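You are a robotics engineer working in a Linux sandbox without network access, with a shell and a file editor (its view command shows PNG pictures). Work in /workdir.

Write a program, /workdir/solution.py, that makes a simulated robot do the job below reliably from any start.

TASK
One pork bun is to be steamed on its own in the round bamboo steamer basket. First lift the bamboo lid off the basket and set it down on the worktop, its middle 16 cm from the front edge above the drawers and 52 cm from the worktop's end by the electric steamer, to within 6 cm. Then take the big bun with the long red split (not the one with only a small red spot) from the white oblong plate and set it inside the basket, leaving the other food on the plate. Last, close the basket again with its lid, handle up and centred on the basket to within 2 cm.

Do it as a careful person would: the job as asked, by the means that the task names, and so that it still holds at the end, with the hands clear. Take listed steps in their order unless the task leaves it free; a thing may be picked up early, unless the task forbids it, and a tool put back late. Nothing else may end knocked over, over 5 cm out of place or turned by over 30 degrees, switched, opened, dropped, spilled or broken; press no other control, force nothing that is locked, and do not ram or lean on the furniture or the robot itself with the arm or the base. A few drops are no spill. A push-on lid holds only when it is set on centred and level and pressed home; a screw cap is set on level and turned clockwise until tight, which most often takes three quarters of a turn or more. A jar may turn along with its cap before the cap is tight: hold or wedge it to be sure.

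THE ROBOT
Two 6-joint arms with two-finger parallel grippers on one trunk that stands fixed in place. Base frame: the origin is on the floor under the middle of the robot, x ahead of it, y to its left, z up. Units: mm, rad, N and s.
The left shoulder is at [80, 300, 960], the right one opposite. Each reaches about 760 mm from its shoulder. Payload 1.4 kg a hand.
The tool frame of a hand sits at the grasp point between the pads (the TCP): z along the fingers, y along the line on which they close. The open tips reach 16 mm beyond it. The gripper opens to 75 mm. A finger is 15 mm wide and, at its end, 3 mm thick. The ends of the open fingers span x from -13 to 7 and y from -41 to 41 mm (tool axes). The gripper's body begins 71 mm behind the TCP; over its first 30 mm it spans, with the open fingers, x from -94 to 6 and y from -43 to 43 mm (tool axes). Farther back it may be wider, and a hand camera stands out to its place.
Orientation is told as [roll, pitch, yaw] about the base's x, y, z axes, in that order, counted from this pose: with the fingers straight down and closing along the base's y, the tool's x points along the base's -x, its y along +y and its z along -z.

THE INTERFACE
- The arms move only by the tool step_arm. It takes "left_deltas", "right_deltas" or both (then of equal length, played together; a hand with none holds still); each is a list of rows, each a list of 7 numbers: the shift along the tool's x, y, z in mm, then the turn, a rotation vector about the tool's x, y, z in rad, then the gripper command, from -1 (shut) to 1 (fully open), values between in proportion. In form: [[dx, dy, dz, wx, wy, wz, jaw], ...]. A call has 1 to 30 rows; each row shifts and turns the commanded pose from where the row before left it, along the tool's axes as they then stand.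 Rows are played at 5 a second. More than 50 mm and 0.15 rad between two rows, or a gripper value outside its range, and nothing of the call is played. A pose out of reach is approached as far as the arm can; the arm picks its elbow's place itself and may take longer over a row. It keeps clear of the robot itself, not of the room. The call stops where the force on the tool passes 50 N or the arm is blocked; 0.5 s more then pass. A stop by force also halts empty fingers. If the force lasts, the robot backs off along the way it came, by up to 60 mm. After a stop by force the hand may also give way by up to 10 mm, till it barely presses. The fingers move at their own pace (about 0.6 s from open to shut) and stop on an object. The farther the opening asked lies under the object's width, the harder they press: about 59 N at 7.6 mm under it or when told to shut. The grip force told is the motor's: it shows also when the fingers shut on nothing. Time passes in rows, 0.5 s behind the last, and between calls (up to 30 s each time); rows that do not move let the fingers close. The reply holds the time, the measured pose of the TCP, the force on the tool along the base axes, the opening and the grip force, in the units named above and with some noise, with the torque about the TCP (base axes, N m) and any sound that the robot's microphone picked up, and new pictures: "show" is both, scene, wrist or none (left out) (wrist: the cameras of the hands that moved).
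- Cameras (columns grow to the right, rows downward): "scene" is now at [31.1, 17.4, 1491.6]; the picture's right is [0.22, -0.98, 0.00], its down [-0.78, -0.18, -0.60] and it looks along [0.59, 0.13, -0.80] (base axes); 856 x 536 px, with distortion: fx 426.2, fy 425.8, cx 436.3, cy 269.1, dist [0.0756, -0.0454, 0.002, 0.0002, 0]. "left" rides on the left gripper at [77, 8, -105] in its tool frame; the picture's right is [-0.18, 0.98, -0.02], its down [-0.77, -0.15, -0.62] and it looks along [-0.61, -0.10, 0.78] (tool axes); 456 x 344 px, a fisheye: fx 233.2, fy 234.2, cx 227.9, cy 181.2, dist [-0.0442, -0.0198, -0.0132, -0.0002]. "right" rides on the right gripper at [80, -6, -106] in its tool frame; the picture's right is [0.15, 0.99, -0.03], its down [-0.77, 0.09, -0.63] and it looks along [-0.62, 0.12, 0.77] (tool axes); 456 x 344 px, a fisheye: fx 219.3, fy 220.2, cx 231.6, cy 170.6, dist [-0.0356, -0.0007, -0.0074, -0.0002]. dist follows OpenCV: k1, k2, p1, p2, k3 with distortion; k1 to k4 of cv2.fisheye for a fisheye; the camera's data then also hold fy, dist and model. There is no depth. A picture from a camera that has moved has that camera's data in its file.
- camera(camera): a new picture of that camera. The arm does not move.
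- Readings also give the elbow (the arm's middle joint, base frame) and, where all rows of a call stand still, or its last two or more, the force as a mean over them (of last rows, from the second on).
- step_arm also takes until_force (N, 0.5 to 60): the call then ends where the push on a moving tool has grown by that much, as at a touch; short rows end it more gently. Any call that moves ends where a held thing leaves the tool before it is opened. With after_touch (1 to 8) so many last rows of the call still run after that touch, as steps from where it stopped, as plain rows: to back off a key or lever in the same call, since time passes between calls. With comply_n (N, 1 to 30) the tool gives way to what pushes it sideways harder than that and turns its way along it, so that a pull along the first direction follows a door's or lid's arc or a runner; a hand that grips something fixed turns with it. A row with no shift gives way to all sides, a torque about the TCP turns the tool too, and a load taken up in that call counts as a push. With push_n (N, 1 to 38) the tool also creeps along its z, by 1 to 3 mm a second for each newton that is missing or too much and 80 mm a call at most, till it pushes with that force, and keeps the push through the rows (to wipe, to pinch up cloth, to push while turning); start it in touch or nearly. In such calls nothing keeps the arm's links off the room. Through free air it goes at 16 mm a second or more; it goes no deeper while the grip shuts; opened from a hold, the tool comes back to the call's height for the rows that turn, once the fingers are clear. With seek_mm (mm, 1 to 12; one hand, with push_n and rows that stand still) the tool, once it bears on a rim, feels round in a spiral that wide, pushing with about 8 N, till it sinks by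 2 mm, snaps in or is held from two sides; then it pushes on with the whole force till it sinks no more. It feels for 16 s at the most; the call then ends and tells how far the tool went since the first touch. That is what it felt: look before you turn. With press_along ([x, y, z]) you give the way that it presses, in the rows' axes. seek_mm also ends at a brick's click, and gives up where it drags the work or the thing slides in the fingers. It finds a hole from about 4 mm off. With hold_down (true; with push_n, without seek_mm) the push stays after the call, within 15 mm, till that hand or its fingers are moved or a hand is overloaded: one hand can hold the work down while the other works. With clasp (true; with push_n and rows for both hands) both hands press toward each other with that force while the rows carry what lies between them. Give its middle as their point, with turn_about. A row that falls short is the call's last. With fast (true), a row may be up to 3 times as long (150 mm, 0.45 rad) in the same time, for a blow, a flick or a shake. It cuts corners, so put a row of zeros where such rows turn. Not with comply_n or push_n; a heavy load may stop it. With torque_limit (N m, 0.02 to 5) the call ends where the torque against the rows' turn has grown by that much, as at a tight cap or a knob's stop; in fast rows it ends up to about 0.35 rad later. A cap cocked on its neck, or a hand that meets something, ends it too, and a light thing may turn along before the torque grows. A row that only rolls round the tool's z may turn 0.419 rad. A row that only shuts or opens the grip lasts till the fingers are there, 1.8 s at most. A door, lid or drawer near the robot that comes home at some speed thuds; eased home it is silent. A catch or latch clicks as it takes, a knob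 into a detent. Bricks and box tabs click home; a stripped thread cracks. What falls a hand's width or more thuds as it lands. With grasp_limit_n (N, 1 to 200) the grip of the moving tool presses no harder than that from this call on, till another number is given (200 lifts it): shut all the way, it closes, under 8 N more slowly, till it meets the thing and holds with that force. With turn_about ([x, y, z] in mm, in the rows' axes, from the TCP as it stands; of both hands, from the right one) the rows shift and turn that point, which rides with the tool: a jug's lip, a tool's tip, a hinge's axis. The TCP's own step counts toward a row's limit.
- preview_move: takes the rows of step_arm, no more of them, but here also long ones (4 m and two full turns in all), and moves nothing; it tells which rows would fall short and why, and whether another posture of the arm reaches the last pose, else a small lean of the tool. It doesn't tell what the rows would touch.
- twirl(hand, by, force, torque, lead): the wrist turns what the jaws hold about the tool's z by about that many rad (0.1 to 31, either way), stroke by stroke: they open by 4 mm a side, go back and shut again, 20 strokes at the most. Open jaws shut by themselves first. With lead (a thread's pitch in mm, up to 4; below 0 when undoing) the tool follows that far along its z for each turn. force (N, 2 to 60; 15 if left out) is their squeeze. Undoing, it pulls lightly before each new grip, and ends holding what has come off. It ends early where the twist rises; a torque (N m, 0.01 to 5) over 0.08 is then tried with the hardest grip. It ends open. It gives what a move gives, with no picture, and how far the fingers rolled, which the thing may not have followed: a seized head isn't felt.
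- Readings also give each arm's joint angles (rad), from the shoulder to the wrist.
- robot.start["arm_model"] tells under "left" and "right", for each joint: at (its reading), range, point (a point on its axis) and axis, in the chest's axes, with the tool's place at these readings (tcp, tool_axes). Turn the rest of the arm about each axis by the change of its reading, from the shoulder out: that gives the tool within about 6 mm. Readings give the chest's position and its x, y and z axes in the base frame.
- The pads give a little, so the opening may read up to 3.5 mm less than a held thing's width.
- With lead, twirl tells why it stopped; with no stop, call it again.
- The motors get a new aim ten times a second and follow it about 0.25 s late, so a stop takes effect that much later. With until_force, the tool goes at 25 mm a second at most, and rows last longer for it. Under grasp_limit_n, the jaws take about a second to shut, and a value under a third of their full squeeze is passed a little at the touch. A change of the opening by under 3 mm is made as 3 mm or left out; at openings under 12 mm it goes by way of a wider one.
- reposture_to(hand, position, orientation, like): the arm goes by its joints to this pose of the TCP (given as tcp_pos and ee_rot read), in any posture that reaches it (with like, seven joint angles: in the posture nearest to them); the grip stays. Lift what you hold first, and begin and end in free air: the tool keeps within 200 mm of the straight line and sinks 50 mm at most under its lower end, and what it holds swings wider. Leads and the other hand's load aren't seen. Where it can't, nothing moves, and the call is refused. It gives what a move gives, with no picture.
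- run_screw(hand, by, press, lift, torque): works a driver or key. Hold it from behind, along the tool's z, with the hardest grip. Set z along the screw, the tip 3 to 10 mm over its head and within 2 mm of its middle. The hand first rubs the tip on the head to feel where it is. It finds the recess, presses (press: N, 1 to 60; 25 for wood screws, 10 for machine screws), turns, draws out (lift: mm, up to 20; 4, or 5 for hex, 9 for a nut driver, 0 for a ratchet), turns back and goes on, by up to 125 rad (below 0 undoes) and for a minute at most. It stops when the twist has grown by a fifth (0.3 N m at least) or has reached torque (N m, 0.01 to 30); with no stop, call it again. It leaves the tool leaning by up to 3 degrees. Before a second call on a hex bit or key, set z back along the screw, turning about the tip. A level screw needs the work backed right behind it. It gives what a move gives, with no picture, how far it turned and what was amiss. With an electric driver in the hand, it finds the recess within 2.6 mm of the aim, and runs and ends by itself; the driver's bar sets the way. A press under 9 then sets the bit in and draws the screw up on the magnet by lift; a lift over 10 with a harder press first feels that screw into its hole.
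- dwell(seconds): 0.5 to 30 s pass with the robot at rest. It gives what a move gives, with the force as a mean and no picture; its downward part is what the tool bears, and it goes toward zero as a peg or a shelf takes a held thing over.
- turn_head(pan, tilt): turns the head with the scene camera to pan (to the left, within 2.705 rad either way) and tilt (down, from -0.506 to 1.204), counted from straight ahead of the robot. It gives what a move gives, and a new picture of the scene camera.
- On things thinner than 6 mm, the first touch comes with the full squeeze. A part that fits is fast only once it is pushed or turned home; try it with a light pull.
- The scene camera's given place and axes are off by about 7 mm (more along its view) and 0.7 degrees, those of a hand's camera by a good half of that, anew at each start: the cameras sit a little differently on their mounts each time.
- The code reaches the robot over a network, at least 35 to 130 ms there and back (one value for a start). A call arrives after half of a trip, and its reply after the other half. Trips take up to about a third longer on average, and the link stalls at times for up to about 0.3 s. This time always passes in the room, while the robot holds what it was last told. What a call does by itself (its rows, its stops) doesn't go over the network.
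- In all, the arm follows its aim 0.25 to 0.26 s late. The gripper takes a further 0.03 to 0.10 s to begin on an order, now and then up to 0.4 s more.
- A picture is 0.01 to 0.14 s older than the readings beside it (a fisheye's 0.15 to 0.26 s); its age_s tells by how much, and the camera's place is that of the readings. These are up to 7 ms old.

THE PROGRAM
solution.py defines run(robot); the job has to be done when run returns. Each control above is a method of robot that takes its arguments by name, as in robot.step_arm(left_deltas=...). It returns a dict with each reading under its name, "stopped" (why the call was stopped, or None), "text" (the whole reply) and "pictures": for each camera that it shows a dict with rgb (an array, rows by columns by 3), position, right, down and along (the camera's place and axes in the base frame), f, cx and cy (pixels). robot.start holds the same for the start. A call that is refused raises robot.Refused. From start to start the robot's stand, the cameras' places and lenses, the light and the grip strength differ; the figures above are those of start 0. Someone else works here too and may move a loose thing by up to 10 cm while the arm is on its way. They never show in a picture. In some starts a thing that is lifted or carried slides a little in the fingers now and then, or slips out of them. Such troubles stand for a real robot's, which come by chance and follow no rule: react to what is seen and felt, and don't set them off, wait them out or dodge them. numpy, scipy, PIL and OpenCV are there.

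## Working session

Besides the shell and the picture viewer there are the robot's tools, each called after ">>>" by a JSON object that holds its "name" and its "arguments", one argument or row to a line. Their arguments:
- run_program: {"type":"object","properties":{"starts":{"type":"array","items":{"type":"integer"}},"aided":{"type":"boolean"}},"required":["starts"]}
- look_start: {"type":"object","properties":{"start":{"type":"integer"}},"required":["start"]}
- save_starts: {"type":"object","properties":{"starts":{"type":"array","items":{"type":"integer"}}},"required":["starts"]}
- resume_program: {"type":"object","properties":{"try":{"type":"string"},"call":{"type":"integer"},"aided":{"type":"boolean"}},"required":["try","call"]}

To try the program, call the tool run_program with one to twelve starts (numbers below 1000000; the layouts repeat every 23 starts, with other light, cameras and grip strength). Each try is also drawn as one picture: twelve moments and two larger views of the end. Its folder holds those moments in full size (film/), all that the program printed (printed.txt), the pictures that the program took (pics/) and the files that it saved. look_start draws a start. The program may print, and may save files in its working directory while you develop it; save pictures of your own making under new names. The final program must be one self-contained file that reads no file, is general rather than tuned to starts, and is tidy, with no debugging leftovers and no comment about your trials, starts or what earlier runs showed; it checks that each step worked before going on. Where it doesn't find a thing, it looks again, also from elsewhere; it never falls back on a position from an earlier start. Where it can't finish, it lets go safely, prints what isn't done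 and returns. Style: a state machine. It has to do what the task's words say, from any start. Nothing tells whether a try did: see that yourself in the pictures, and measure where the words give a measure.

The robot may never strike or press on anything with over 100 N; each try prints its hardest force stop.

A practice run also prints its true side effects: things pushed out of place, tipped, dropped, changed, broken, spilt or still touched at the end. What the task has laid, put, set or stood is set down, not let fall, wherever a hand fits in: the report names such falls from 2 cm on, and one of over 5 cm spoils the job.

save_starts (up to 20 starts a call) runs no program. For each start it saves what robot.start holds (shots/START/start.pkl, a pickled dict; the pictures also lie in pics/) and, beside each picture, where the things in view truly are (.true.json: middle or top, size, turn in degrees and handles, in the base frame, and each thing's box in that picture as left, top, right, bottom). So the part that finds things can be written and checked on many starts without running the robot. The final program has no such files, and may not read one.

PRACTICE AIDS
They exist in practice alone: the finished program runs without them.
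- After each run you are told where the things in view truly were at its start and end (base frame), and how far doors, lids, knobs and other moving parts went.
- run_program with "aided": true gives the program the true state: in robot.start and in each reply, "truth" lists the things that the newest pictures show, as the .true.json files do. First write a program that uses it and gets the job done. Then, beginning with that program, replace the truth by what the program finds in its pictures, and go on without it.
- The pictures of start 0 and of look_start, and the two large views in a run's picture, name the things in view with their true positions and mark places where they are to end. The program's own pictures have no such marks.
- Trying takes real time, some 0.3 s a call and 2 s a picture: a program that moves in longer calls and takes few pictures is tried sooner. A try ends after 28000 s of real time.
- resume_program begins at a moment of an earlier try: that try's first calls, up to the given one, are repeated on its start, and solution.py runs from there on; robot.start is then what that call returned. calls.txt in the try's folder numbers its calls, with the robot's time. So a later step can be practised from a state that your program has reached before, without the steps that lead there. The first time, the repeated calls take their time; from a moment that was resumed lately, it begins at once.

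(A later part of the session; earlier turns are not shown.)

```bash
cd /workdir && wc -l src/*.py && cat src/a_base.py && cat src/d_plan.py
```

```text
  141 src/a_base.py
  298 src/b_vision.py
  250 src/c_arm.py
  122 src/d_plan.py
  273 src/e_job.py
 1084 total
"""Put the split pork bun into the bamboo steamer basket and close the basket again.

A state machine looks at the worktop with the head camera after every step and picks the next
step from what it sees. Near a thing, the hand's camera corrects the arm's own idea of where it
is. If the bun lies beyond reach, the plate is slid nearer by its rim and slid back at the end.
Lengths are in mm and angles in rad, in the base frame as the head camera sees it.
"""
from collections import Counter
from copy import copy
from itertools import product

import cv2
import numpy as np
from scipy import ndimage
from scipy.spatial.transform import Rotation

DEG = np.pi / 180
UP = np.array([0.0, 0.0, 1.0])
FINGERS_DOWN = np.diag([-1.0, 1.0, -1.0])

LID_FROM_FRONT, LID_FROM_END = 160.0, 520.0
BAMBOO_RADIUS, BASKET_BORE, BASKET_HEIGHT, BASKET_FLOOR = 100.0, 91.0, 71.0, 16.0
LID_SEAT, LID_HEIGHT, HANDLE_TOP = 63.5, 37.0, 51.0
PLATE_HALF, PLATE_CORNER, PLATE_HEIGHT, PLATE_FLOOR = np.array([73.0, 116.5]), 31.0, 21.0, 6.0
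BUN_RADIUS, BUN_HEIGHT = 30.0, 39.0


class Setback(Exception):
    """A step did not work out; the state machine looks again and decides anew."""


# ---------------------------------------------------------------- geometry

class Pose:
    """A place p with axes R; `pose @ x` carries points or another pose, `pose + v` shifts it."""

    def __init__(self, p, R=np.eye(3)):
        self.p, self.R = np.array(p, float), R

    def __matmul__(self, other):
        if isinstance(other, Pose):
            return Pose(self @ other.p, self.R @ other.R)
        return np.asarray(other, float) @ self.R.T + self.p

    def __add__(self, shift):
        return Pose(self.p + shift, self.R)

    def inverse(self):
        back = np.linalg.inv(self.R)
        return Pose(-back @ self.p, back)

    def at_height(self, z):
        return Pose([*self.p[:2], z], self.R)

    def nudged(self, values):
        """Shifted by the first three values and tilted by the other two."""
        return Pose(self.p + values[:3], turned([*values[3:], 0]) @ self.R)

    def turn_to(self, other):
        return Rotation.from_matrix(self.R.T @ other.R).as_rotvec()

    def toward(self, other, share):
        return Pose(self.p + share * (other.p - self.p), self.R @ turned(share * self.turn_to(other)))

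    @property
    def yaw(self):
        return bearing(self.R[:, 0])


def turned(vector):
    return Rotation.from_rotvec(vector).as_matrix()


def level(place, yaw=0.0):
    return Pose(place, turned(yaw * UP))


def attitude(yaw, lean, roll=0.0):
    """Tool axes with the fingers leaning from straight down toward the heading yaw."""
    return Rotation.from_euler('ZY', [yaw, -lean]).as_matrix() @ FINGERS_DOWN @ turned(roll * UP)


def heading(yaw):
    return np.array([np.cos(yaw), np.sin(yaw), 0.0])


def bearing(vector):
    return np.arctan2(vector[1], vector[0])


def wrapped(angle, period=2 * np.pi):
    return (angle + period / 2) % period - period / 2


def apart(a, b):
    """Level distance between two places."""
    return np.hypot(*(a - b)[:2])


def unit(vectors):
    return vectors / (np.linalg.norm(vectors, axis=-1, keepdims=True) + 1e-9)


def grid(xs, ys):
    return np.stack(np.meshgrid(xs, ys, [0.0], indexing='ij'), -1)[:, :, 0]


def rings(*profile):
    """Points on level circles, each given as (radius, height)."""
    circle = np.array([heading(a) for a in (np.arange(96) + 0.5) * np.pi / 48])
    return np.concatenate([radius * circle + height * UP for radius, height in profile])


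class Body:
    """A convex shape whose outline shows in a picture layer as a drop, or a ridge, of at least `contrast`."""

    def __init__(self, points, layer='straw', contrast=0.05, ridge=False):
        self.points, self.layer, self.contrast, self.ridge = points, layer, contrast, ridge

    def outline(self, eye, count=120):
        """Evenly spread points of the body that form its outline as seen from eye."""
        rays = unit(self.points - eye)
        along = unit(rays.mean(0))
        right = unit(np.cross(along, UP + 1e-3))
        flat = rays @ np.c_[right, np.cross(along, right)] / np.maximum(rays @ along, 0.05)[:, None]
        hull = cv2.convexHull(flat.astype(np.float32) * 1000, returnPoints=False)[:, 0]
        loop = np.r_[hull, hull[0]]
        run = np.r_[0, np.cumsum(np.linalg.norm(np.diff(rays[loop], axis=0), axis=1))]
        stops = np.linspace(0, run[-1], count, endpoint=False)
        return np.stack([np.interp(stops, run, column) for column in self.points[loop].T], 1)


BASKET = Body(rings((98, 0), (98, BASKET_HEIGHT)))
LID = Body(rings((88, 0), (100, 8), (100, 31), (97, 33), (10, LID_HEIGHT)))
CLOSED_BASKET = Body(np.r_[BASKET.points, LID.points + LID_SEAT * UP])
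CORNER = rings((PLATE_CORNER, PLATE_HEIGHT))
PLATE = Body(CORNER + np.sign(CORNER) * [*(PLATE_HALF - PLATE_CORNER), 0], 'light', 0.02, ridge=True)
BUN = Body(rings((30, 14), (29, 21), (25, 29), (17, 35), (5, BUN_HEIGHT)), 'light', 0.03)
FINGERTIP = np.array([*product((-3, 4), (0, 3), [16]), *product((-27, -1), (0, 13), [-12])], float)


# ---------------------------------------------------------------- choosing grips

AMPLE = 14.0
LID_LIFT = 32.0
BUN_GRIP, BUN_FREE = 20.0, 62.0


class Plan:
    """An option, with its least margin to any limit or obstacle and a cost in like units."""

    def __init__(self, margin, cost, **details):
        self.margin, self.cost = margin, cost
        self.__dict__.update(details)

    def merit(self):
        return min(self.margin, AMPLE) + 2 * min(self.margin, AMPLE / 3) - self.cost


def best_plan(plans):
    return max(plans, key=Plan.merit)


def degrees(first, last, step):
    return np.arange(first, last + step / 2, step) * DEG


def surface(z):
    return z * UP, -np.inf, np.inf


def disc(place, height, radius):
    return place + height * UP, -np.inf, radius


def wall(basket):
    return basket.p + BASKET_HEIGHT * UP, BASKET_BORE, BAMBOO_RADIUS


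def on_handle(yaw, lean):
    """The hand, in the lid's frame, with its fingertips on the lid on both sides of the strap."""
    return Pose((LID_HEIGHT + 3 + 16 * np.cos(lean) + 5 * np.sin(lean)) * UP - 3 * heading(yaw), attitude(yaw, lean))


def plan_lid_grip(arm, lid, strap, lean, obstacles):
    """A pinch across the strap; the fingers turn the lid into line if they are a little askew."""
    def option(yaw):
        grip = lid @ on_handle(yaw, lean)
        askew = abs(wrapped(yaw - strap, np.pi)) / DEG
        margin = min(arm.slack(grip, grip + 15 * UP), 2 * arm.room(grip, obstacles, 50))
        return Plan(margin, (askew / 9) ** 2, grip=grip, yaw=yaw)

    return best_plan(option(strap + end + off) for end in (0, np.pi) for off in degrees(-33, 33, 3))


def plan_lid_rest(arm, goal, leeway, lean, obstacles):
    """Where, within leeway of goal, and with what heading the arm best lets go of the lid."""
    def option(shift, turn):
        yaw = arm.facing(goal) + turn
        grip = Pose(goal + shift) @ on_handle(yaw, lean)
        gaps = [apart(goal + shift, top) - radius - BAMBOO_RADIUS for top, _, radius in obstacles if top[2] > goal[2] + 10]
        margin = min(arm.slack(grip, grip + 15 * UP) - 5, 2 * arm.room(grip, obstacles, 50), *gaps)
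        return Plan(margin, np.linalg.norm(shift) / 5 + abs(turn) / DEG / 10, place=goal + shift, yaw=yaw, grip=grip)

    shifts = [share * leeway * heading(way) for share in (0.5, 1) for way in degrees(0, 330, 30) if leeway]
    return best_plan(option(shift, turn) for shift in [np.zeros(3), *shifts] for turn in degrees(-20, 20, 20))


def plan_lid_move(arms, lid, strap, goal, leeway, obstacles):
    def option(arm, lean):
        take, leave = plan_lid_grip(arm, lid, strap, lean, obstacles), plan_lid_rest(arm, goal, leeway, lean, obstacles)
        cost = take.cost + leave.cost + abs(lean / DEG - 50) / 4
        return Plan(min(take.margin, leave.margin), cost, arm=arm, lean=lean, take=take, leave=leave)

    return best_plan(option(arm, lean) for arm in arms for lean in degrees(44, 66, 2))


def plan_bun_grip(arm, bun, square, lean_after, obstacles):
    """A grip from both sides, best with the heading `square` and about the lean it is let go with."""
    def option(yaw, lean):
        grip = Pose(bun + BUN_GRIP * UP - 3 * heading(yaw), attitude(yaw, lean))
        margin = min(arm.slack(grip, grip + 15 * UP), 1.5 * arm.room(grip, obstacles, arm.WIDEST))
        cost = abs(yaw - square) / DEG / 8 + (abs(lean - lean_after + 5 * DEG) / DEG / 10) ** 2
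        return Plan(margin, cost, grip=grip, yaw=yaw, lean=lean)

    return best_plan(option(arm.facing(bun) + turn, lean) for turn in degrees(-48, 48, 6) for lean in degrees(21, 54, 3))


def plan_bun_rest(arm, basket, obstacles):
    """Where in the basket the bun is let go: as near the middle and the floor as the hand gets."""
    yaw = arm.facing(basket.p)

    def option(lean, short, high):
        grip = Pose(basket.p + (BASKET_FLOOR + BUN_GRIP + high) * UP - short * heading(yaw), attitude(yaw, lean))
        margin = min(arm.slack(grip, grip + 10 * UP) + 3, arm.room(grip, obstacles, BUN_FREE) - 1)
        return Plan(margin, abs(lean / DEG - 40) / 6 + short / 6 + high, grip=grip, yaw=yaw, lean=lean)

    return best_plan(option(*choice) for choice in product(degrees(30, 62, 2), range(0, 41, 4), range(2, 15, 3)))


def plan_bun_move(arms, bun, square, basket, obstacles):
    def option(arm):
        leave = plan_bun_rest(arm, basket, obstacles)
        take = plan_bun_grip(arm, bun, square, leave.lean, obstacles)
        return Plan(min(take.margin, leave.margin + 8), take.cost + leave.cost / 4, arm=arm, take=take, leave=leave)

    return best_plan(option(arm) for arm in arms)


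def plan_plate_slide(arms, plate, stops, obstacles):
    """A pinch on the plate's front rim, one finger under it, that the arm can lead through all stops."""
    half_width = PLATE_HALF[0] * np.linalg.norm(plate.R[:, 0])

    def option(arm, along, turn, lean, roll):
        hold = Pose([-1 - half_width, along, PLATE_HEIGHT], attitude(turn, lean, roll))
        grips = [stop @ hold for stop in stops]
        margin = min(arm.slack(*grips), *(arm.room(grip, obstacles, 25) for grip in grips))
        return Plan(margin, abs(along) / 8 + abs(turn) / DEG + (lean / DEG - 50) / 2, arm=arm, hold=hold, grips=grips)

    return best_plan(option(arm, along, turn, lean, -np.sign(arm.foot[1]) * np.pi / 2) for arm in arms
                     for along, turn, lean in product(range(-45, 46, 15), degrees(-5, 5, 5), degrees(50, 68, 3)))
```

```bash
cd /workdir && cat src/e_job.py
```

```text
# ---------------------------------------------------------------- the job

class Job:
    """The state machine. Each state is a method that returns the next state."""

    HEAD_POSES = (0.0, 0.8), (0.15, 0.9), (-0.15, 0.85), (0.35, 0.75), (-0.35, 0.75)
    ATTEMPTS = 8
    CRUISE, PLATE_BERTH = 160.0, 260.0

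    def __init__(self, robot):
        self.robot = robot
        self.arms = [Arm(robot, side) for side in ('left', 'right')]
        self.attempts, self.head = Counter(), None
        self.worktop = self.basket = self.lid = self.strap = self.plate = self.bun = None
        self.plate_route, self.bun_inside = None, False
        self.plan = self.hold = self.way_back = None

    def run(self):
        state = self.look
        while state:
            try:
                state = state()
            except (Setback, self.robot.Refused) as setback:
                print(f'{state.__name__}: {setback}')
                state = self.attempt(self.recover, 3 * self.ATTEMPTS)

    def attempt(self, state, limit=ATTEMPTS):
        self.attempts[state.__name__] += 1
        return state if self.attempts[state.__name__] <= limit else self.finish

    # states

    def look(self):
        """With the hands out of the way find everything anew, from other head poses if need be."""
        for arm in self.arms:
            self.withdraw(arm)
        for head in self.HEAD_POSES:
            if head != self.head:
                self.robot.turn_head(pan=head[0], tilt=head[1])
                self.head = head
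            try:
                self.take_in(View(self.robot.camera(camera='scene')['pictures']['scene']))
                return self.decide
            except Setback as setback:
                print(f'look: {setback}')
        return self.finish

    def decide(self):
        if not self.bun_inside:
            if self.lid_on and self.plate_stops() and self.plan_bun().margin < 10:
                return self.attempt(self.take_plate)
            if self.lid_on or apart(self.lid.p, self.lid_goal) > 45:
                return self.attempt(self.take_lid)
            return self.attempt(self.take_bun)
        if apart(self.lid.p, self.basket.p) > 6:
            return self.attempt(self.take_lid)
        if self.plate_route and self.plate_stops():
            return self.attempt(self.take_plate)
        return self.finish

    def take_plate(self):
        """Pinch the plate's front rim, with the lower finger just off the worktop."""
        here = level(self.plate.p, self.plate.yaw)
        self.plan = plan_plate_slide(self.arms, self.plate, [here, *self.plate_stops()],
                                     [disc(self.basket.p, LID_SEAT + HANDLE_TOP, BAMBOO_RADIUS)])
        arm, grip, ahead = self.plan.arm, self.plan.grip, heading(here.yaw)
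        self.sight_basket(arm)
        arm.grip(26)
        for rise, back in (130, 70), (45, 35):
            arm.sight_from(grip + (rise * UP - back * ahead), 'the plate', PLATE, self.plate, [self.basket @ CLOSED_BASKET.points])
        arm.settle(grip + (10 * UP - 28 * ahead))
        arm.touch_down(grip + -28 * ahead, 'the worktop')
        grip = grip.at_height(arm.pose.p[2] + 1)
        arm.settle(grip + -24 * grip.R[:, 2])
        arm.settle(grip, 5)
        arm.grip(0, 20)
        if not 2 < arm.opening < 12:
            raise Setback("the plate's rim is not between the fingers")
        self.hold = here.inverse() @ arm.pose
        self.plate_route = self.plate_route or self.route_to_berth()
        return self.slide_plate

    def slide_plate(self):
        arm = self.plan.arm
        for stop in self.plate_stops():
            arm.move(stop @ self.hold, step=10)
            self.plate = stop @ level(self.plate.p, self.plate.yaw).inverse() @ self.plate
            if not arm.holding:
                raise Setback("the plate's rim slipped out of the fingers")
        arm.grip(19)
        arm.move(arm.pose + -30 * arm.pose.R[:, 2], step=6)
        return self.look

    def take_lid(self):
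        """Pinch the strap with the fingertips on the lid, and lift it."""
        goal, leeway = (self.basket.p + LID_SEAT * UP, 0) if self.bun_inside else (self.lid_goal, 30)
        self.plan = plan_lid_move(self.arms, self.lid, self.strap, goal, leeway, self.obstacles())
        arm, grip, ahead = self.plan.arm, self.plan.take.grip, heading(self.plan.take.yaw)
        self.sight_basket(arm)
        arm.grip(50)
        target = (CLOSED_BASKET, self.lid + -LID_SEAT * UP) if self.lid_on else (LID, self.lid, [self.basket @ BASKET.points])
        for lookout in grip.at_height(self.basket.p[2] + self.CRUISE + 10) + -70 * ahead, grip + (40 * UP - 35 * ahead):
            arm.sight_from(lookout, 'the lid', *target)
        arm.settle(grip + 10 * UP)
        arm.touch_down(grip, 'the lid')
        arm.move(arm.pose + 1.5 * UP)
        arm.grip(0, 45)
        if not 3 < arm.opening < 16:
            raise Setback('the strap is not between the fingers')
        self.hold = (self.lid @ level([0, 0, 0], self.plan.take.yaw)).inverse() @ arm.pose
        self.way_back = [arm.pose]
        self.carry(arm.drawn_in(arm.pose + (LID_LIFT if self.lid_on else 18) * UP), 'the lid', exactly=True)
        return self.seat_lid if self.bun_inside else self.lay_lid

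    def lay_lid(self):
        rest = level(self.plan.leave.place, self.plan.leave.yaw) @ self.hold
        if self.lid_on:
            self.carry(beside_basket(self.plan.arm.pose, rest), 'the lid')
        self.carry(rest + 14 * UP, 'the lid', exactly=True)
        self.plan.arm.touch_down(rest, 'the worktop')
        return self.release_lid

    def seat_lid(self):
        """Lower the lid's lip into the basket while the other hand's camera watches from the side."""
        arm, seat = self.plan.arm, level(self.plan.leave.place, self.plan.leave.yaw)
        watcher = next(other for other in self.arms if other is not arm)
        over = seat @ self.hold + LID_LIFT * UP
        if not self.lid_on:
            self.carry(beside_basket(over, arm.pose), 'the lid')
        self.carry(over, 'the lid')
        yaw = watcher.facing(seat.p)
        watcher.grip(14)
        watcher.swing(Pose(seat.p + 60 * UP - 160 * heading(yaw), attitude(yaw, 52 * DEG)))
        for tolerance in 0, 2, 2, 2.5, 2.5, 3, 3, np.inf:
            lid = watcher.watch_lid(self.basket, arm.pose @ self.hold.inverse())
            self.hold = lid.inverse() @ arm.pose
            if apart(lid.p, seat.p) < tolerance:
                arm.touch_down(seat @ self.hold, 'the basket')
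                if tolerance == np.inf or arm.pose.p[2] < (seat @ self.hold).p[2] + 4:
                    break
            self.carry(seat @ self.hold + 17 * UP, 'the lid', exactly=True)
        return self.release_lid

    def release_lid(self):
        self.way_back = None
        self.plan.arm.grip(36)
        self.plan.arm.rise_to(self.plan.arm.pose.p[2] + 35)
        return self.look

    def take_bun(self):
        """Close on the bun from both sides, no harder than it takes to feel it, and lift it."""
        self.plan = plan = self.plan_bun()
        arm, grip, ahead = plan.arm, plan.take.grip, heading(plan.take.yaw)
        self.sight_basket(arm)
        arm.sight_from(plan.leave.grip + (110 * UP - 40 * heading(plan.leave.yaw)), 'the basket', BASKET, self.basket)
        plan.error_at_basket = arm.error
        for rise, back in (125, 50), (85, 30):
            lookout = Pose(grip.p + rise * UP - back * ahead, attitude(plan.take.yaw, plan.take.lean - 10 * DEG))
            arm.sight_from(lookout, 'the plate', PLATE, self.plate, [self.lid @ LID.points, self.basket @ BASKET.points])
        arm.grip(72)
        arm.settle(arm.drawn_in(grip + (38 * UP - 10 * ahead)))
        arm.settle(grip, 6)
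        for opening in range(49, 24, -4):
            arm.grip(opening, 3)
            if arm.squeeze > 0.7:
                break
        self.way_back = [arm.pose]
        self.carry(arm.drawn_in(arm.pose + 55 * UP), 'the bun')
        return self.place_bun

    def place_bun(self):
        arm, rest = self.plan.arm, self.plan.leave.grip
        arm.error = self.plan.error_at_basket
        over = arm.drawn_in(rest.at_height(self.basket.p[2] + BASKET_HEIGHT + BUN_GRIP + 22))
        self.carry(arm.pose.toward(over, 0.4).at_height(over.p[2]), 'the bun')
        self.carry(over, 'the bun')
        arm.settle(rest, 6)
        self.way_back = None
        arm.grip(BUN_FREE)
        arm.move(over, step=10)
        return self.look

    def recover(self):
        """Put what is still held back where it was taken, let go and back off."""
        way_back, self.way_back = self.way_back, None
        if self.plan and not self.plan.arm.parked:
            arm = self.plan.arm
            self.withdraw(next(other for other in self.arms if other is not arm))
            if way_back and arm.holding:
                arm.move(*way_back[::-1])
            arm.grip(arm.opening + 15)
            arm.move(arm.pose + -30 * arm.pose.R[:, 2], step=8)
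        return self.look

    def finish(self):
        return None

    # what is known

    @property
    def lid_on(self):
        return apart(self.lid.p, self.basket.p) < BAMBOO_RADIUS

    @property
    def lid_goal(self):
        return self.worktop @ [LID_FROM_FRONT, -LID_FROM_END, 0]

    def obstacles(self):
        return [surface(self.basket.p[2]), wall(self.basket)]

    def plan_bun(self):
        lid = disc(self.lid_goal if self.lid_on else self.lid.p, LID_HEIGHT, BAMBOO_RADIUS)
        return plan_bun_move(self.arms, self.bun, self.plate.yaw, self.basket, [*self.obstacles(), lid])

    def route_to_berth(self):
        """From where the plate stands, past the basket, to near the front edge beyond the lid's place."""
        home, basket = self.worktop.inverse() @ self.plate.p, self.worktop.inverse() @ self.basket.p
        lane = min(home[1], basket[1] - BAMBOO_RADIUS - 18 - PLATE_HALF[1])
        places = [(home[0] - 40, lane), (LID_FROM_FRONT + 45, lane), (LID_FROM_FRONT, -LID_FROM_END - self.PLATE_BERTH)]
        return [level(self.plate.p, self.plate.yaw)] + [self.worktop @ Pose([*place, 0]) for place in places]

    def plate_stops(self):
        """What is left of the plate's route: out to its berth or, once the bun is in the basket, home."""
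        route = (self.plate_route or self.route_to_berth())[::-1 if self.bun_inside else 1]
        if apart(self.plate.p, route[-1].p) < 20:
            return []
        detours = [apart(a.p, self.plate.p) + apart(self.plate.p, b.p) - apart(a.p, b.p) for a, b in zip(route, route[1:])]
        return route[np.argmin(detours) + 1:]

    def take_in(self, view):
        if not self.worktop:
            self.basket = find_closed_basket(view, self.arms[0].foot[2])
            self.worktop = find_worktop(view, self.basket)
        self.basket, self.lid = find_basket_and_lid(view, self.basket)
        self.strap = handle_yaw(view, self.lid)
        if not self.lid_on:
            self.bun_inside = find_bun_on_bamboo(view, self.basket.p + BASKET_FLOOR * UP, BASKET_BORE) is not None
        view = view.without(self.basket @ BASKET.points, self.lid @ LID.points)
        fit = self.plate and fit_plate(view, self.plate, 10, 4 * DEG, 0.01)
        self.plate = fit.pose if fit and fit.holds(0.7, 0.6) else find_plate(view, self.worktop)
        if not self.bun_inside:
            self.bun = find_split_bun(view, self.plate @ grid(*[np.arange(-half, half) for half in PLATE_HALF - 12]) + PLATE_FLOOR * UP)
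            if self.bun is None:
                raise Setback('the split bun is not in sight')

    # shared steps

    def withdraw(self, arm):
        if not arm.parked:
            arm.rise_to(self.basket.p[2] + self.CRUISE if self.basket else arm.foot[2])
            arm.park()

    def sight_basket(self, arm):
        yaw = arm.facing(self.basket.p)
        lookout = Pose(self.basket.p + self.CRUISE * UP - 150 * heading(yaw), attitude(yaw, 35 * DEG))
        body, hiding = (CLOSED_BASKET, []) if self.lid_on else (BASKET, [self.lid @ LID.points])
        arm.sight_from(lookout, 'the basket', body, self.basket, hiding)

    def carry(self, target, name, exactly=False):
        arm = self.plan.arm
        (arm.settle if exactly else arm.move)(target)
        if not arm.holding:
            raise Setback(f'{name} is not in the hand')
        self.way_back.append(target)


def beside_basket(over, far):
    """The pose, on the level way from over the basket toward far, where a held lid is just clear of it."""
    return over.toward(far, min(1, (2 * BAMBOO_RADIUS + 15) / apart(over.p, far.p))).at_height(over.p[2])


def run(robot):
    Job(robot).run()
```

```bash
cd /workdir && cat src/c_arm.py
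```

```text
# ---------------------------------------------------------------- the arms

class Arm:
    """One arm, moved by where its hand truly is.

    `error` holds what the hand's camera has taught: six joint offsets and a shift of the frame.
    `aim` is the pose that the rows played so far command, as the robot itself counts it.
    """

    SHOULDER, LINKS, HAND, CRANK = 20.0, np.array([264.0, 252.2, 74.0]), 166.4, 44.0
    LONGEST, WIDEST = 514.0, 75.0
    LOWEST = np.array([-2.5, -1.53, 0.1, -1.29, -1.53, -2.05])
    HIGHEST = np.array([2.5, 2.05, 2.6, 1.77, 1.53, 2.05])
    FRICTION = np.array([0.18, 0.62, 0.42, 0.48, 0.3, 0.26]) * DEG
    UNKNOWN = spread(*np.array([1.0, 1.0, 1.0, 3.0, 3.0, 3.0]) * DEG, 8, 8, 8)
    DRIFT = spread(*np.array([0.2, 0.2, 0.2, 0.6, 0.6, 0.6]) * DEG, 3, 3, 3)

    def __init__(self, robot, side):
        self.robot, self.side = robot, side
        outward = 1 if side == 'left' else -1
        self.foot = np.array(robot.start['chest position']) + [*robot.start['arm_model'][side]['point'][0][:2], 0]
        self.rest = Pose(self.foot + [230, 230 * outward, 120], attitude(40 * DEG * outward, 45 * DEG))
        self.error, self.doubt, self.mount = np.zeros(9), self.UNKNOWN, np.zeros(3)
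        self.friction, self.sag = self.FRICTION, np.zeros(6)
        self.jaw, self.parked = 1.0, False
        self.take(robot.start)
        self.aim = self.read
        camera = self.read.inverse() @ View(robot.start['pictures'][side]).camera
        self.cube = camera @ [0, 0, -12]

    # kinematics

    def forward(self, joints):
        out, left = heading(joints[0]), heading(joints[0] + np.pi / 2)
        pitches = np.cumsum(joints[1:4])
        links = np.outer(np.sin(pitches), out) + np.outer(np.cos(pitches), UP)
        z = np.cos(joints[4]) * links[2] + np.sin(joints[4]) * left
        unrolled = np.cos(pitches[2]) * out - np.sin(pitches[2]) * UP
        x = np.cos(joints[5]) * unrolled + np.sin(joints[5]) * np.cross(z, unrolled)
        place = self.foot + self.SHOULDER * out + self.LINKS @ links + self.HAND * z + self.CRANK * x
        return Pose(place, np.c_[x, np.cross(z, x), z])

    def inverse(self, pose):
        """Joint angles for a pose, and the distance from the shoulder to the wrist."""
        x, y, z = pose.R.T
        upper, fore, short = self.LINKS
        wrist = pose.p - self.HAND * z - self.CRANK * x - self.foot
        swing = bearing(wrist)
        out, left = heading(swing), heading(swing + np.pi / 2)
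        pitch = np.arctan2(z @ out, z[2])
        ahead, above = wrist @ out - self.SHOULDER - short * np.sin(pitch), wrist[2] - short * np.cos(pitch)
        span = np.hypot(ahead, above)
        elbow = np.arccos(max(-1, min(1, (span ** 2 - upper ** 2 - fore ** 2) / (2 * upper * fore))))
        lift = np.arctan2(ahead, above) - np.arctan2(fore * np.sin(elbow), upper + fore * np.cos(elbow))
        unrolled = np.cos(pitch) * out - np.sin(pitch) * UP
        return np.array([swing, lift, elbow, wrapped(pitch - lift - elbow), np.arcsin(max(-1, min(1, z @ left))),
                         np.arctan2(-unrolled @ y, unrolled @ x)]), span

    def true_pose(self, error):
        return self.forward(self.joints + error[:6]) + error[6:]

    @property
    def pose(self):
        return self.true_pose(self.error)

    def solve(self, pose):
        """The joint readings at which the hand truly has this pose, and their margin in mm."""
        joints, span = self.inverse(pose + -self.error[6:])
        joints -= self.error[:6]
        ends = np.r_[np.delete(joints - self.LOWEST, 2), self.HIGHEST - joints]
        return joints, min(self.LONGEST - span, 200 * ends.min())

    def slack(self, *poses):
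        return min(self.solve(pose)[1] for pose in poses)

    def facing(self, place):
        return bearing(place - self.foot)

    def drawn_in(self, pose, margin=4.0):
        """The pose, drawn toward the shoulder as far as it takes to reach it."""
        nearer = (pose + -pull * heading(self.facing(pose.p)) for pull in range(300))
        return next((near for near in nearer if self.inverse(near + -self.error[6:])[1] <= self.LONGEST - margin), pose)

    def room(self, pose, obstacles, opening):
        """The least gap between the hand, fingertips aside, and rings (middle of top, bore, radius)."""
        flares = [(-10, 0), (-10, 12), (-30, 0), (-30, 22), (-50, 0), (-50, 38), (-70, 0), (-70, 38)]
        points = [(5, way * (opening / 2 + flare), z) for z, flare in flares for way in (1, -1)]
        points += [(5, y, z) for y in (-43, 0, 43) for z in (-85, -100)]
        points += [self.cube * [share, share, 1] for share in (0.2, 0.4, 0.6, 0.8, 1)]
        radii = np.r_[np.zeros(len(points) - 5), 5, 5, 5, 5, 16]
        points, gaps = pose @ points, []
        for top, bore, radius in obstacles:
            out = np.linalg.norm((points - top)[:, :2], axis=1)
            beside, above = np.maximum(bore - out, out - radius), points[:, 2] - top[2]
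            gaps.append(np.where((beside > 0) & (above > 0), np.hypot(beside, above), np.maximum(beside, above)) - radii)
        return np.min(gaps)

    # motion

    def take(self, reply):
        turn = Rotation.from_euler('xyz', reply[self.side + '_ee_rot']).as_matrix()
        self.read = Pose(reply[self.side + '_tcp_pos'], turn @ FINGERS_DOWN)
        self.joints = self.inverse(self.read)[0]
        self.opening, self.squeeze = reply[self.side + '_grip_width'], reply[self.side + '_gripper_force']

    @property
    def holding(self):
        return self.opening > 2 and self.squeeze > 0.3

    @property
    def lead(self):
        return self.inverse(self.aim)[0] - self.joints - self.sag

    def play(self, rows, **options):
        for first in range(0, len(rows), 30):
            chunk = [[*map(float, row), float(self.jaw)] for row in rows[first:first + 30]]
            reply = self.robot.step_arm(**{self.side + '_deltas': chunk}, **options)
            self.take(reply)
            if reply['stopped']:
                self.aim = self.read
                raise Setback(reply['stopped'])

    def follow(self, path):
        """Go through joint readings, leading each joint by what friction and load hold it back."""
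        self.parked = False
        joints, lead, rows = self.joints, self.lead, []
        for target in path:
            way, distance, joints = np.sign(target - joints), np.abs(target - joints), target
            fade = np.where(way * lead < self.friction, 0.002, 0.08)
            lead = lead + (way * self.friction - lead) * (1 - np.exp(-distance / fade))
            aim = self.forward(np.clip(joints + lead + self.sag, self.LOWEST, self.HIGHEST))
            for left in range(steps_between(self.aim, aim, 45, 0.13), 0, -1):
                step = self.aim.toward(aim, 1 / left)
                rows.append([*(self.aim.inverse() @ step.p), *self.aim.turn_to(step)])
                self.aim = step
        self.play(rows)

    def move(self, *targets, step=15.0):
        """Move along straight lines, so many mm a row."""
        path, start = [], self.pose
        for target in targets:
            count = steps_between(start, target, step, step * 0.005)
            path += [start.toward(target, (i + 1) / count) for i in range(count)]
            start = target
        self.follow([self.solve(self.drawn_in(pose, 0))[0] for pose in path])

    def settle(self, target, step=8.0):
        """Move till the hand is at target, learning the joints' friction and sag on the way."""
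        for _ in range(6):
            before = self.joints
            self.move(target, step=step)
            way = np.sign(self.joints - before) * (np.abs(self.joints - before) > 0.002)
            surprise = way * self.lead - self.friction * np.abs(way)
            self.sag = np.clip(self.sag + 0.5 * way * surprise, -2 * DEG, 2 * DEG)
            self.friction = np.clip(self.friction + 0.3 * surprise, self.FRICTION / 3, 2 * self.FRICTION)
            if np.linalg.norm(self.pose.p - target.p) < 1.5:
                break
        if np.linalg.norm(self.pose.p - target.p) > 8:
            raise Setback(f'the {self.side} hand does not get to its place')

    def swing(self, target):
        """Move joint by joint between two poses in free air."""
        joints = self.solve(self.drawn_in(target))[0]
        count = int(np.abs(joints - self.joints).max() / 0.06) + 1
        self.follow(np.linspace(self.joints, joints, count + 1)[1:])

    def touch_down(self, target, name):
        """Sink over target till the hand, or what it holds, stalls on the named thing."""
        heights = [self.pose.p[2]]
        while len(heights) < 4 or heights[-4] - heights[-1] > 2.5:
            if heights[-1] < target.p[2] - 14:
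                raise Setback(f'{name} is not felt where it should be')
            self.move(target.at_height(heights[-1] - 3))
            heights.append(self.pose.p[2])

    def grip(self, opening, force=None):
        self.jaw = min(2 * opening / self.WIDEST - 1, 1)
        self.play(np.zeros((3, 6)), **({'grasp_limit_n': force} if force else {}))

    def rise_to(self, z):
        if self.pose.p[2] < z - 10:
            self.move(self.drawn_in(self.pose.at_height(z)))

    def park(self):
        """Go out of the head camera's sight; going there by reposture_to makes `aim` exact again."""
        self.jaw, self.sag = 1.0, np.zeros(6)
        self.swing(self.rest)
        rest = self.forward(self.solve(self.rest)[0])
        angles = Rotation.from_matrix(rest.R @ FINGERS_DOWN).as_euler('xyz')
        self.take(self.robot.reposture_to(hand=self.side, position=rest.p.tolist(), orientation=angles.tolist()))
        self.aim, self.parked = rest, True

    # the hand's camera

    def view(self):
        """A picture from the resting hand, less what the gripper covers."""
        self.play(np.zeros((2, 6)))
        view = View(self.robot.camera(camera=self.side)['pictures'][self.side])
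        if not self.mount.any() and self.jaw == 1:
            self.mount = self.mount_error(view)
        view.camera += self.read.R @ self.mount
        sections = [(17, (-13, 8), (-1, 5)), (-52, (-60, 7), (-1, 42)), (-72, (-60, 7), (-1, 42))]
        fingers = [[(x, way * (self.opening / 2 + y), z) for z, xs, ys in sections for x in xs for y in ys] for way in (1, -1)]
        body = list(product((-94, 6), (-60, 60), (-62, -140)))
        return view.without(*[self.read @ part for part in (*fingers, body)], margin=5)

    def mount_error(self, view):
        """How far, in tool axes, the camera sits from its given place, as the fingertips show it."""
        shift, doubt = np.zeros(3), spread(3, 3, 3)
        for way in 1, -1:
            finger = Body(FINGERTIP * [1, way, 1], 'light', -0.08)
            fit = Fit(view, finger, lambda v: self.read @ Pose([0, way * self.opening / 2, 0] - v), shift, doubt)
            if not fit.holds(0.55, 0.9):
                return np.zeros(3)
            shift, doubt = fit.values, fit.covariance
        return shift

    def as_read(self, thing, error):
        """Where points or a pose seem to be if the arm's readings are taken at their word."""
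        return self.read @ self.true_pose(error).inverse() @ thing

    def sight(self, view, body, pose, hiding=()):
        """Correct `error` by a view of a body whose pose is known; tell whether it was there."""
        view = view.without(*[self.as_read(points, self.error) for points in hiding], margin=6)
        fit = Fit(view, body, lambda error: self.as_read(pose, error), self.error, self.doubt + self.DRIFT)
        if fit.holds():
            self.error, self.doubt = fit.values, fit.covariance
        return fit.holds()

    def sight_from(self, lookout, name, *sighting):
        self.swing(lookout)
        if not self.sight(self.view(), *sighting):
            self.doubt = self.UNKNOWN
            raise Setback(f'{name} is not seen where it was')

    def watch_lid(self, basket, guess):
        """The pose of the lid that the other hand holds over the basket."""
        view = self.view()
        if all(self.sight(view, BASKET, basket, [guess @ LID.points]) for _ in range(2)):
            fit = Fit(view.without(self.as_read(basket @ BASKET.points, self.error)), LID,
                      lambda v: self.as_read(guess.nudged(v), self.error), np.zeros(5), spread(8, 8, 5, 3 * DEG, 3 * DEG))
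            if fit.holds():
                return guess.nudged(fit.values)
        raise Setback('the lid is not over the basket')


def steps_between(start, end, shift, turn):
    return int(max(np.linalg.norm(end.p - start.p) / shift, np.linalg.norm(start.turn_to(end)) / turn)) + 1
```

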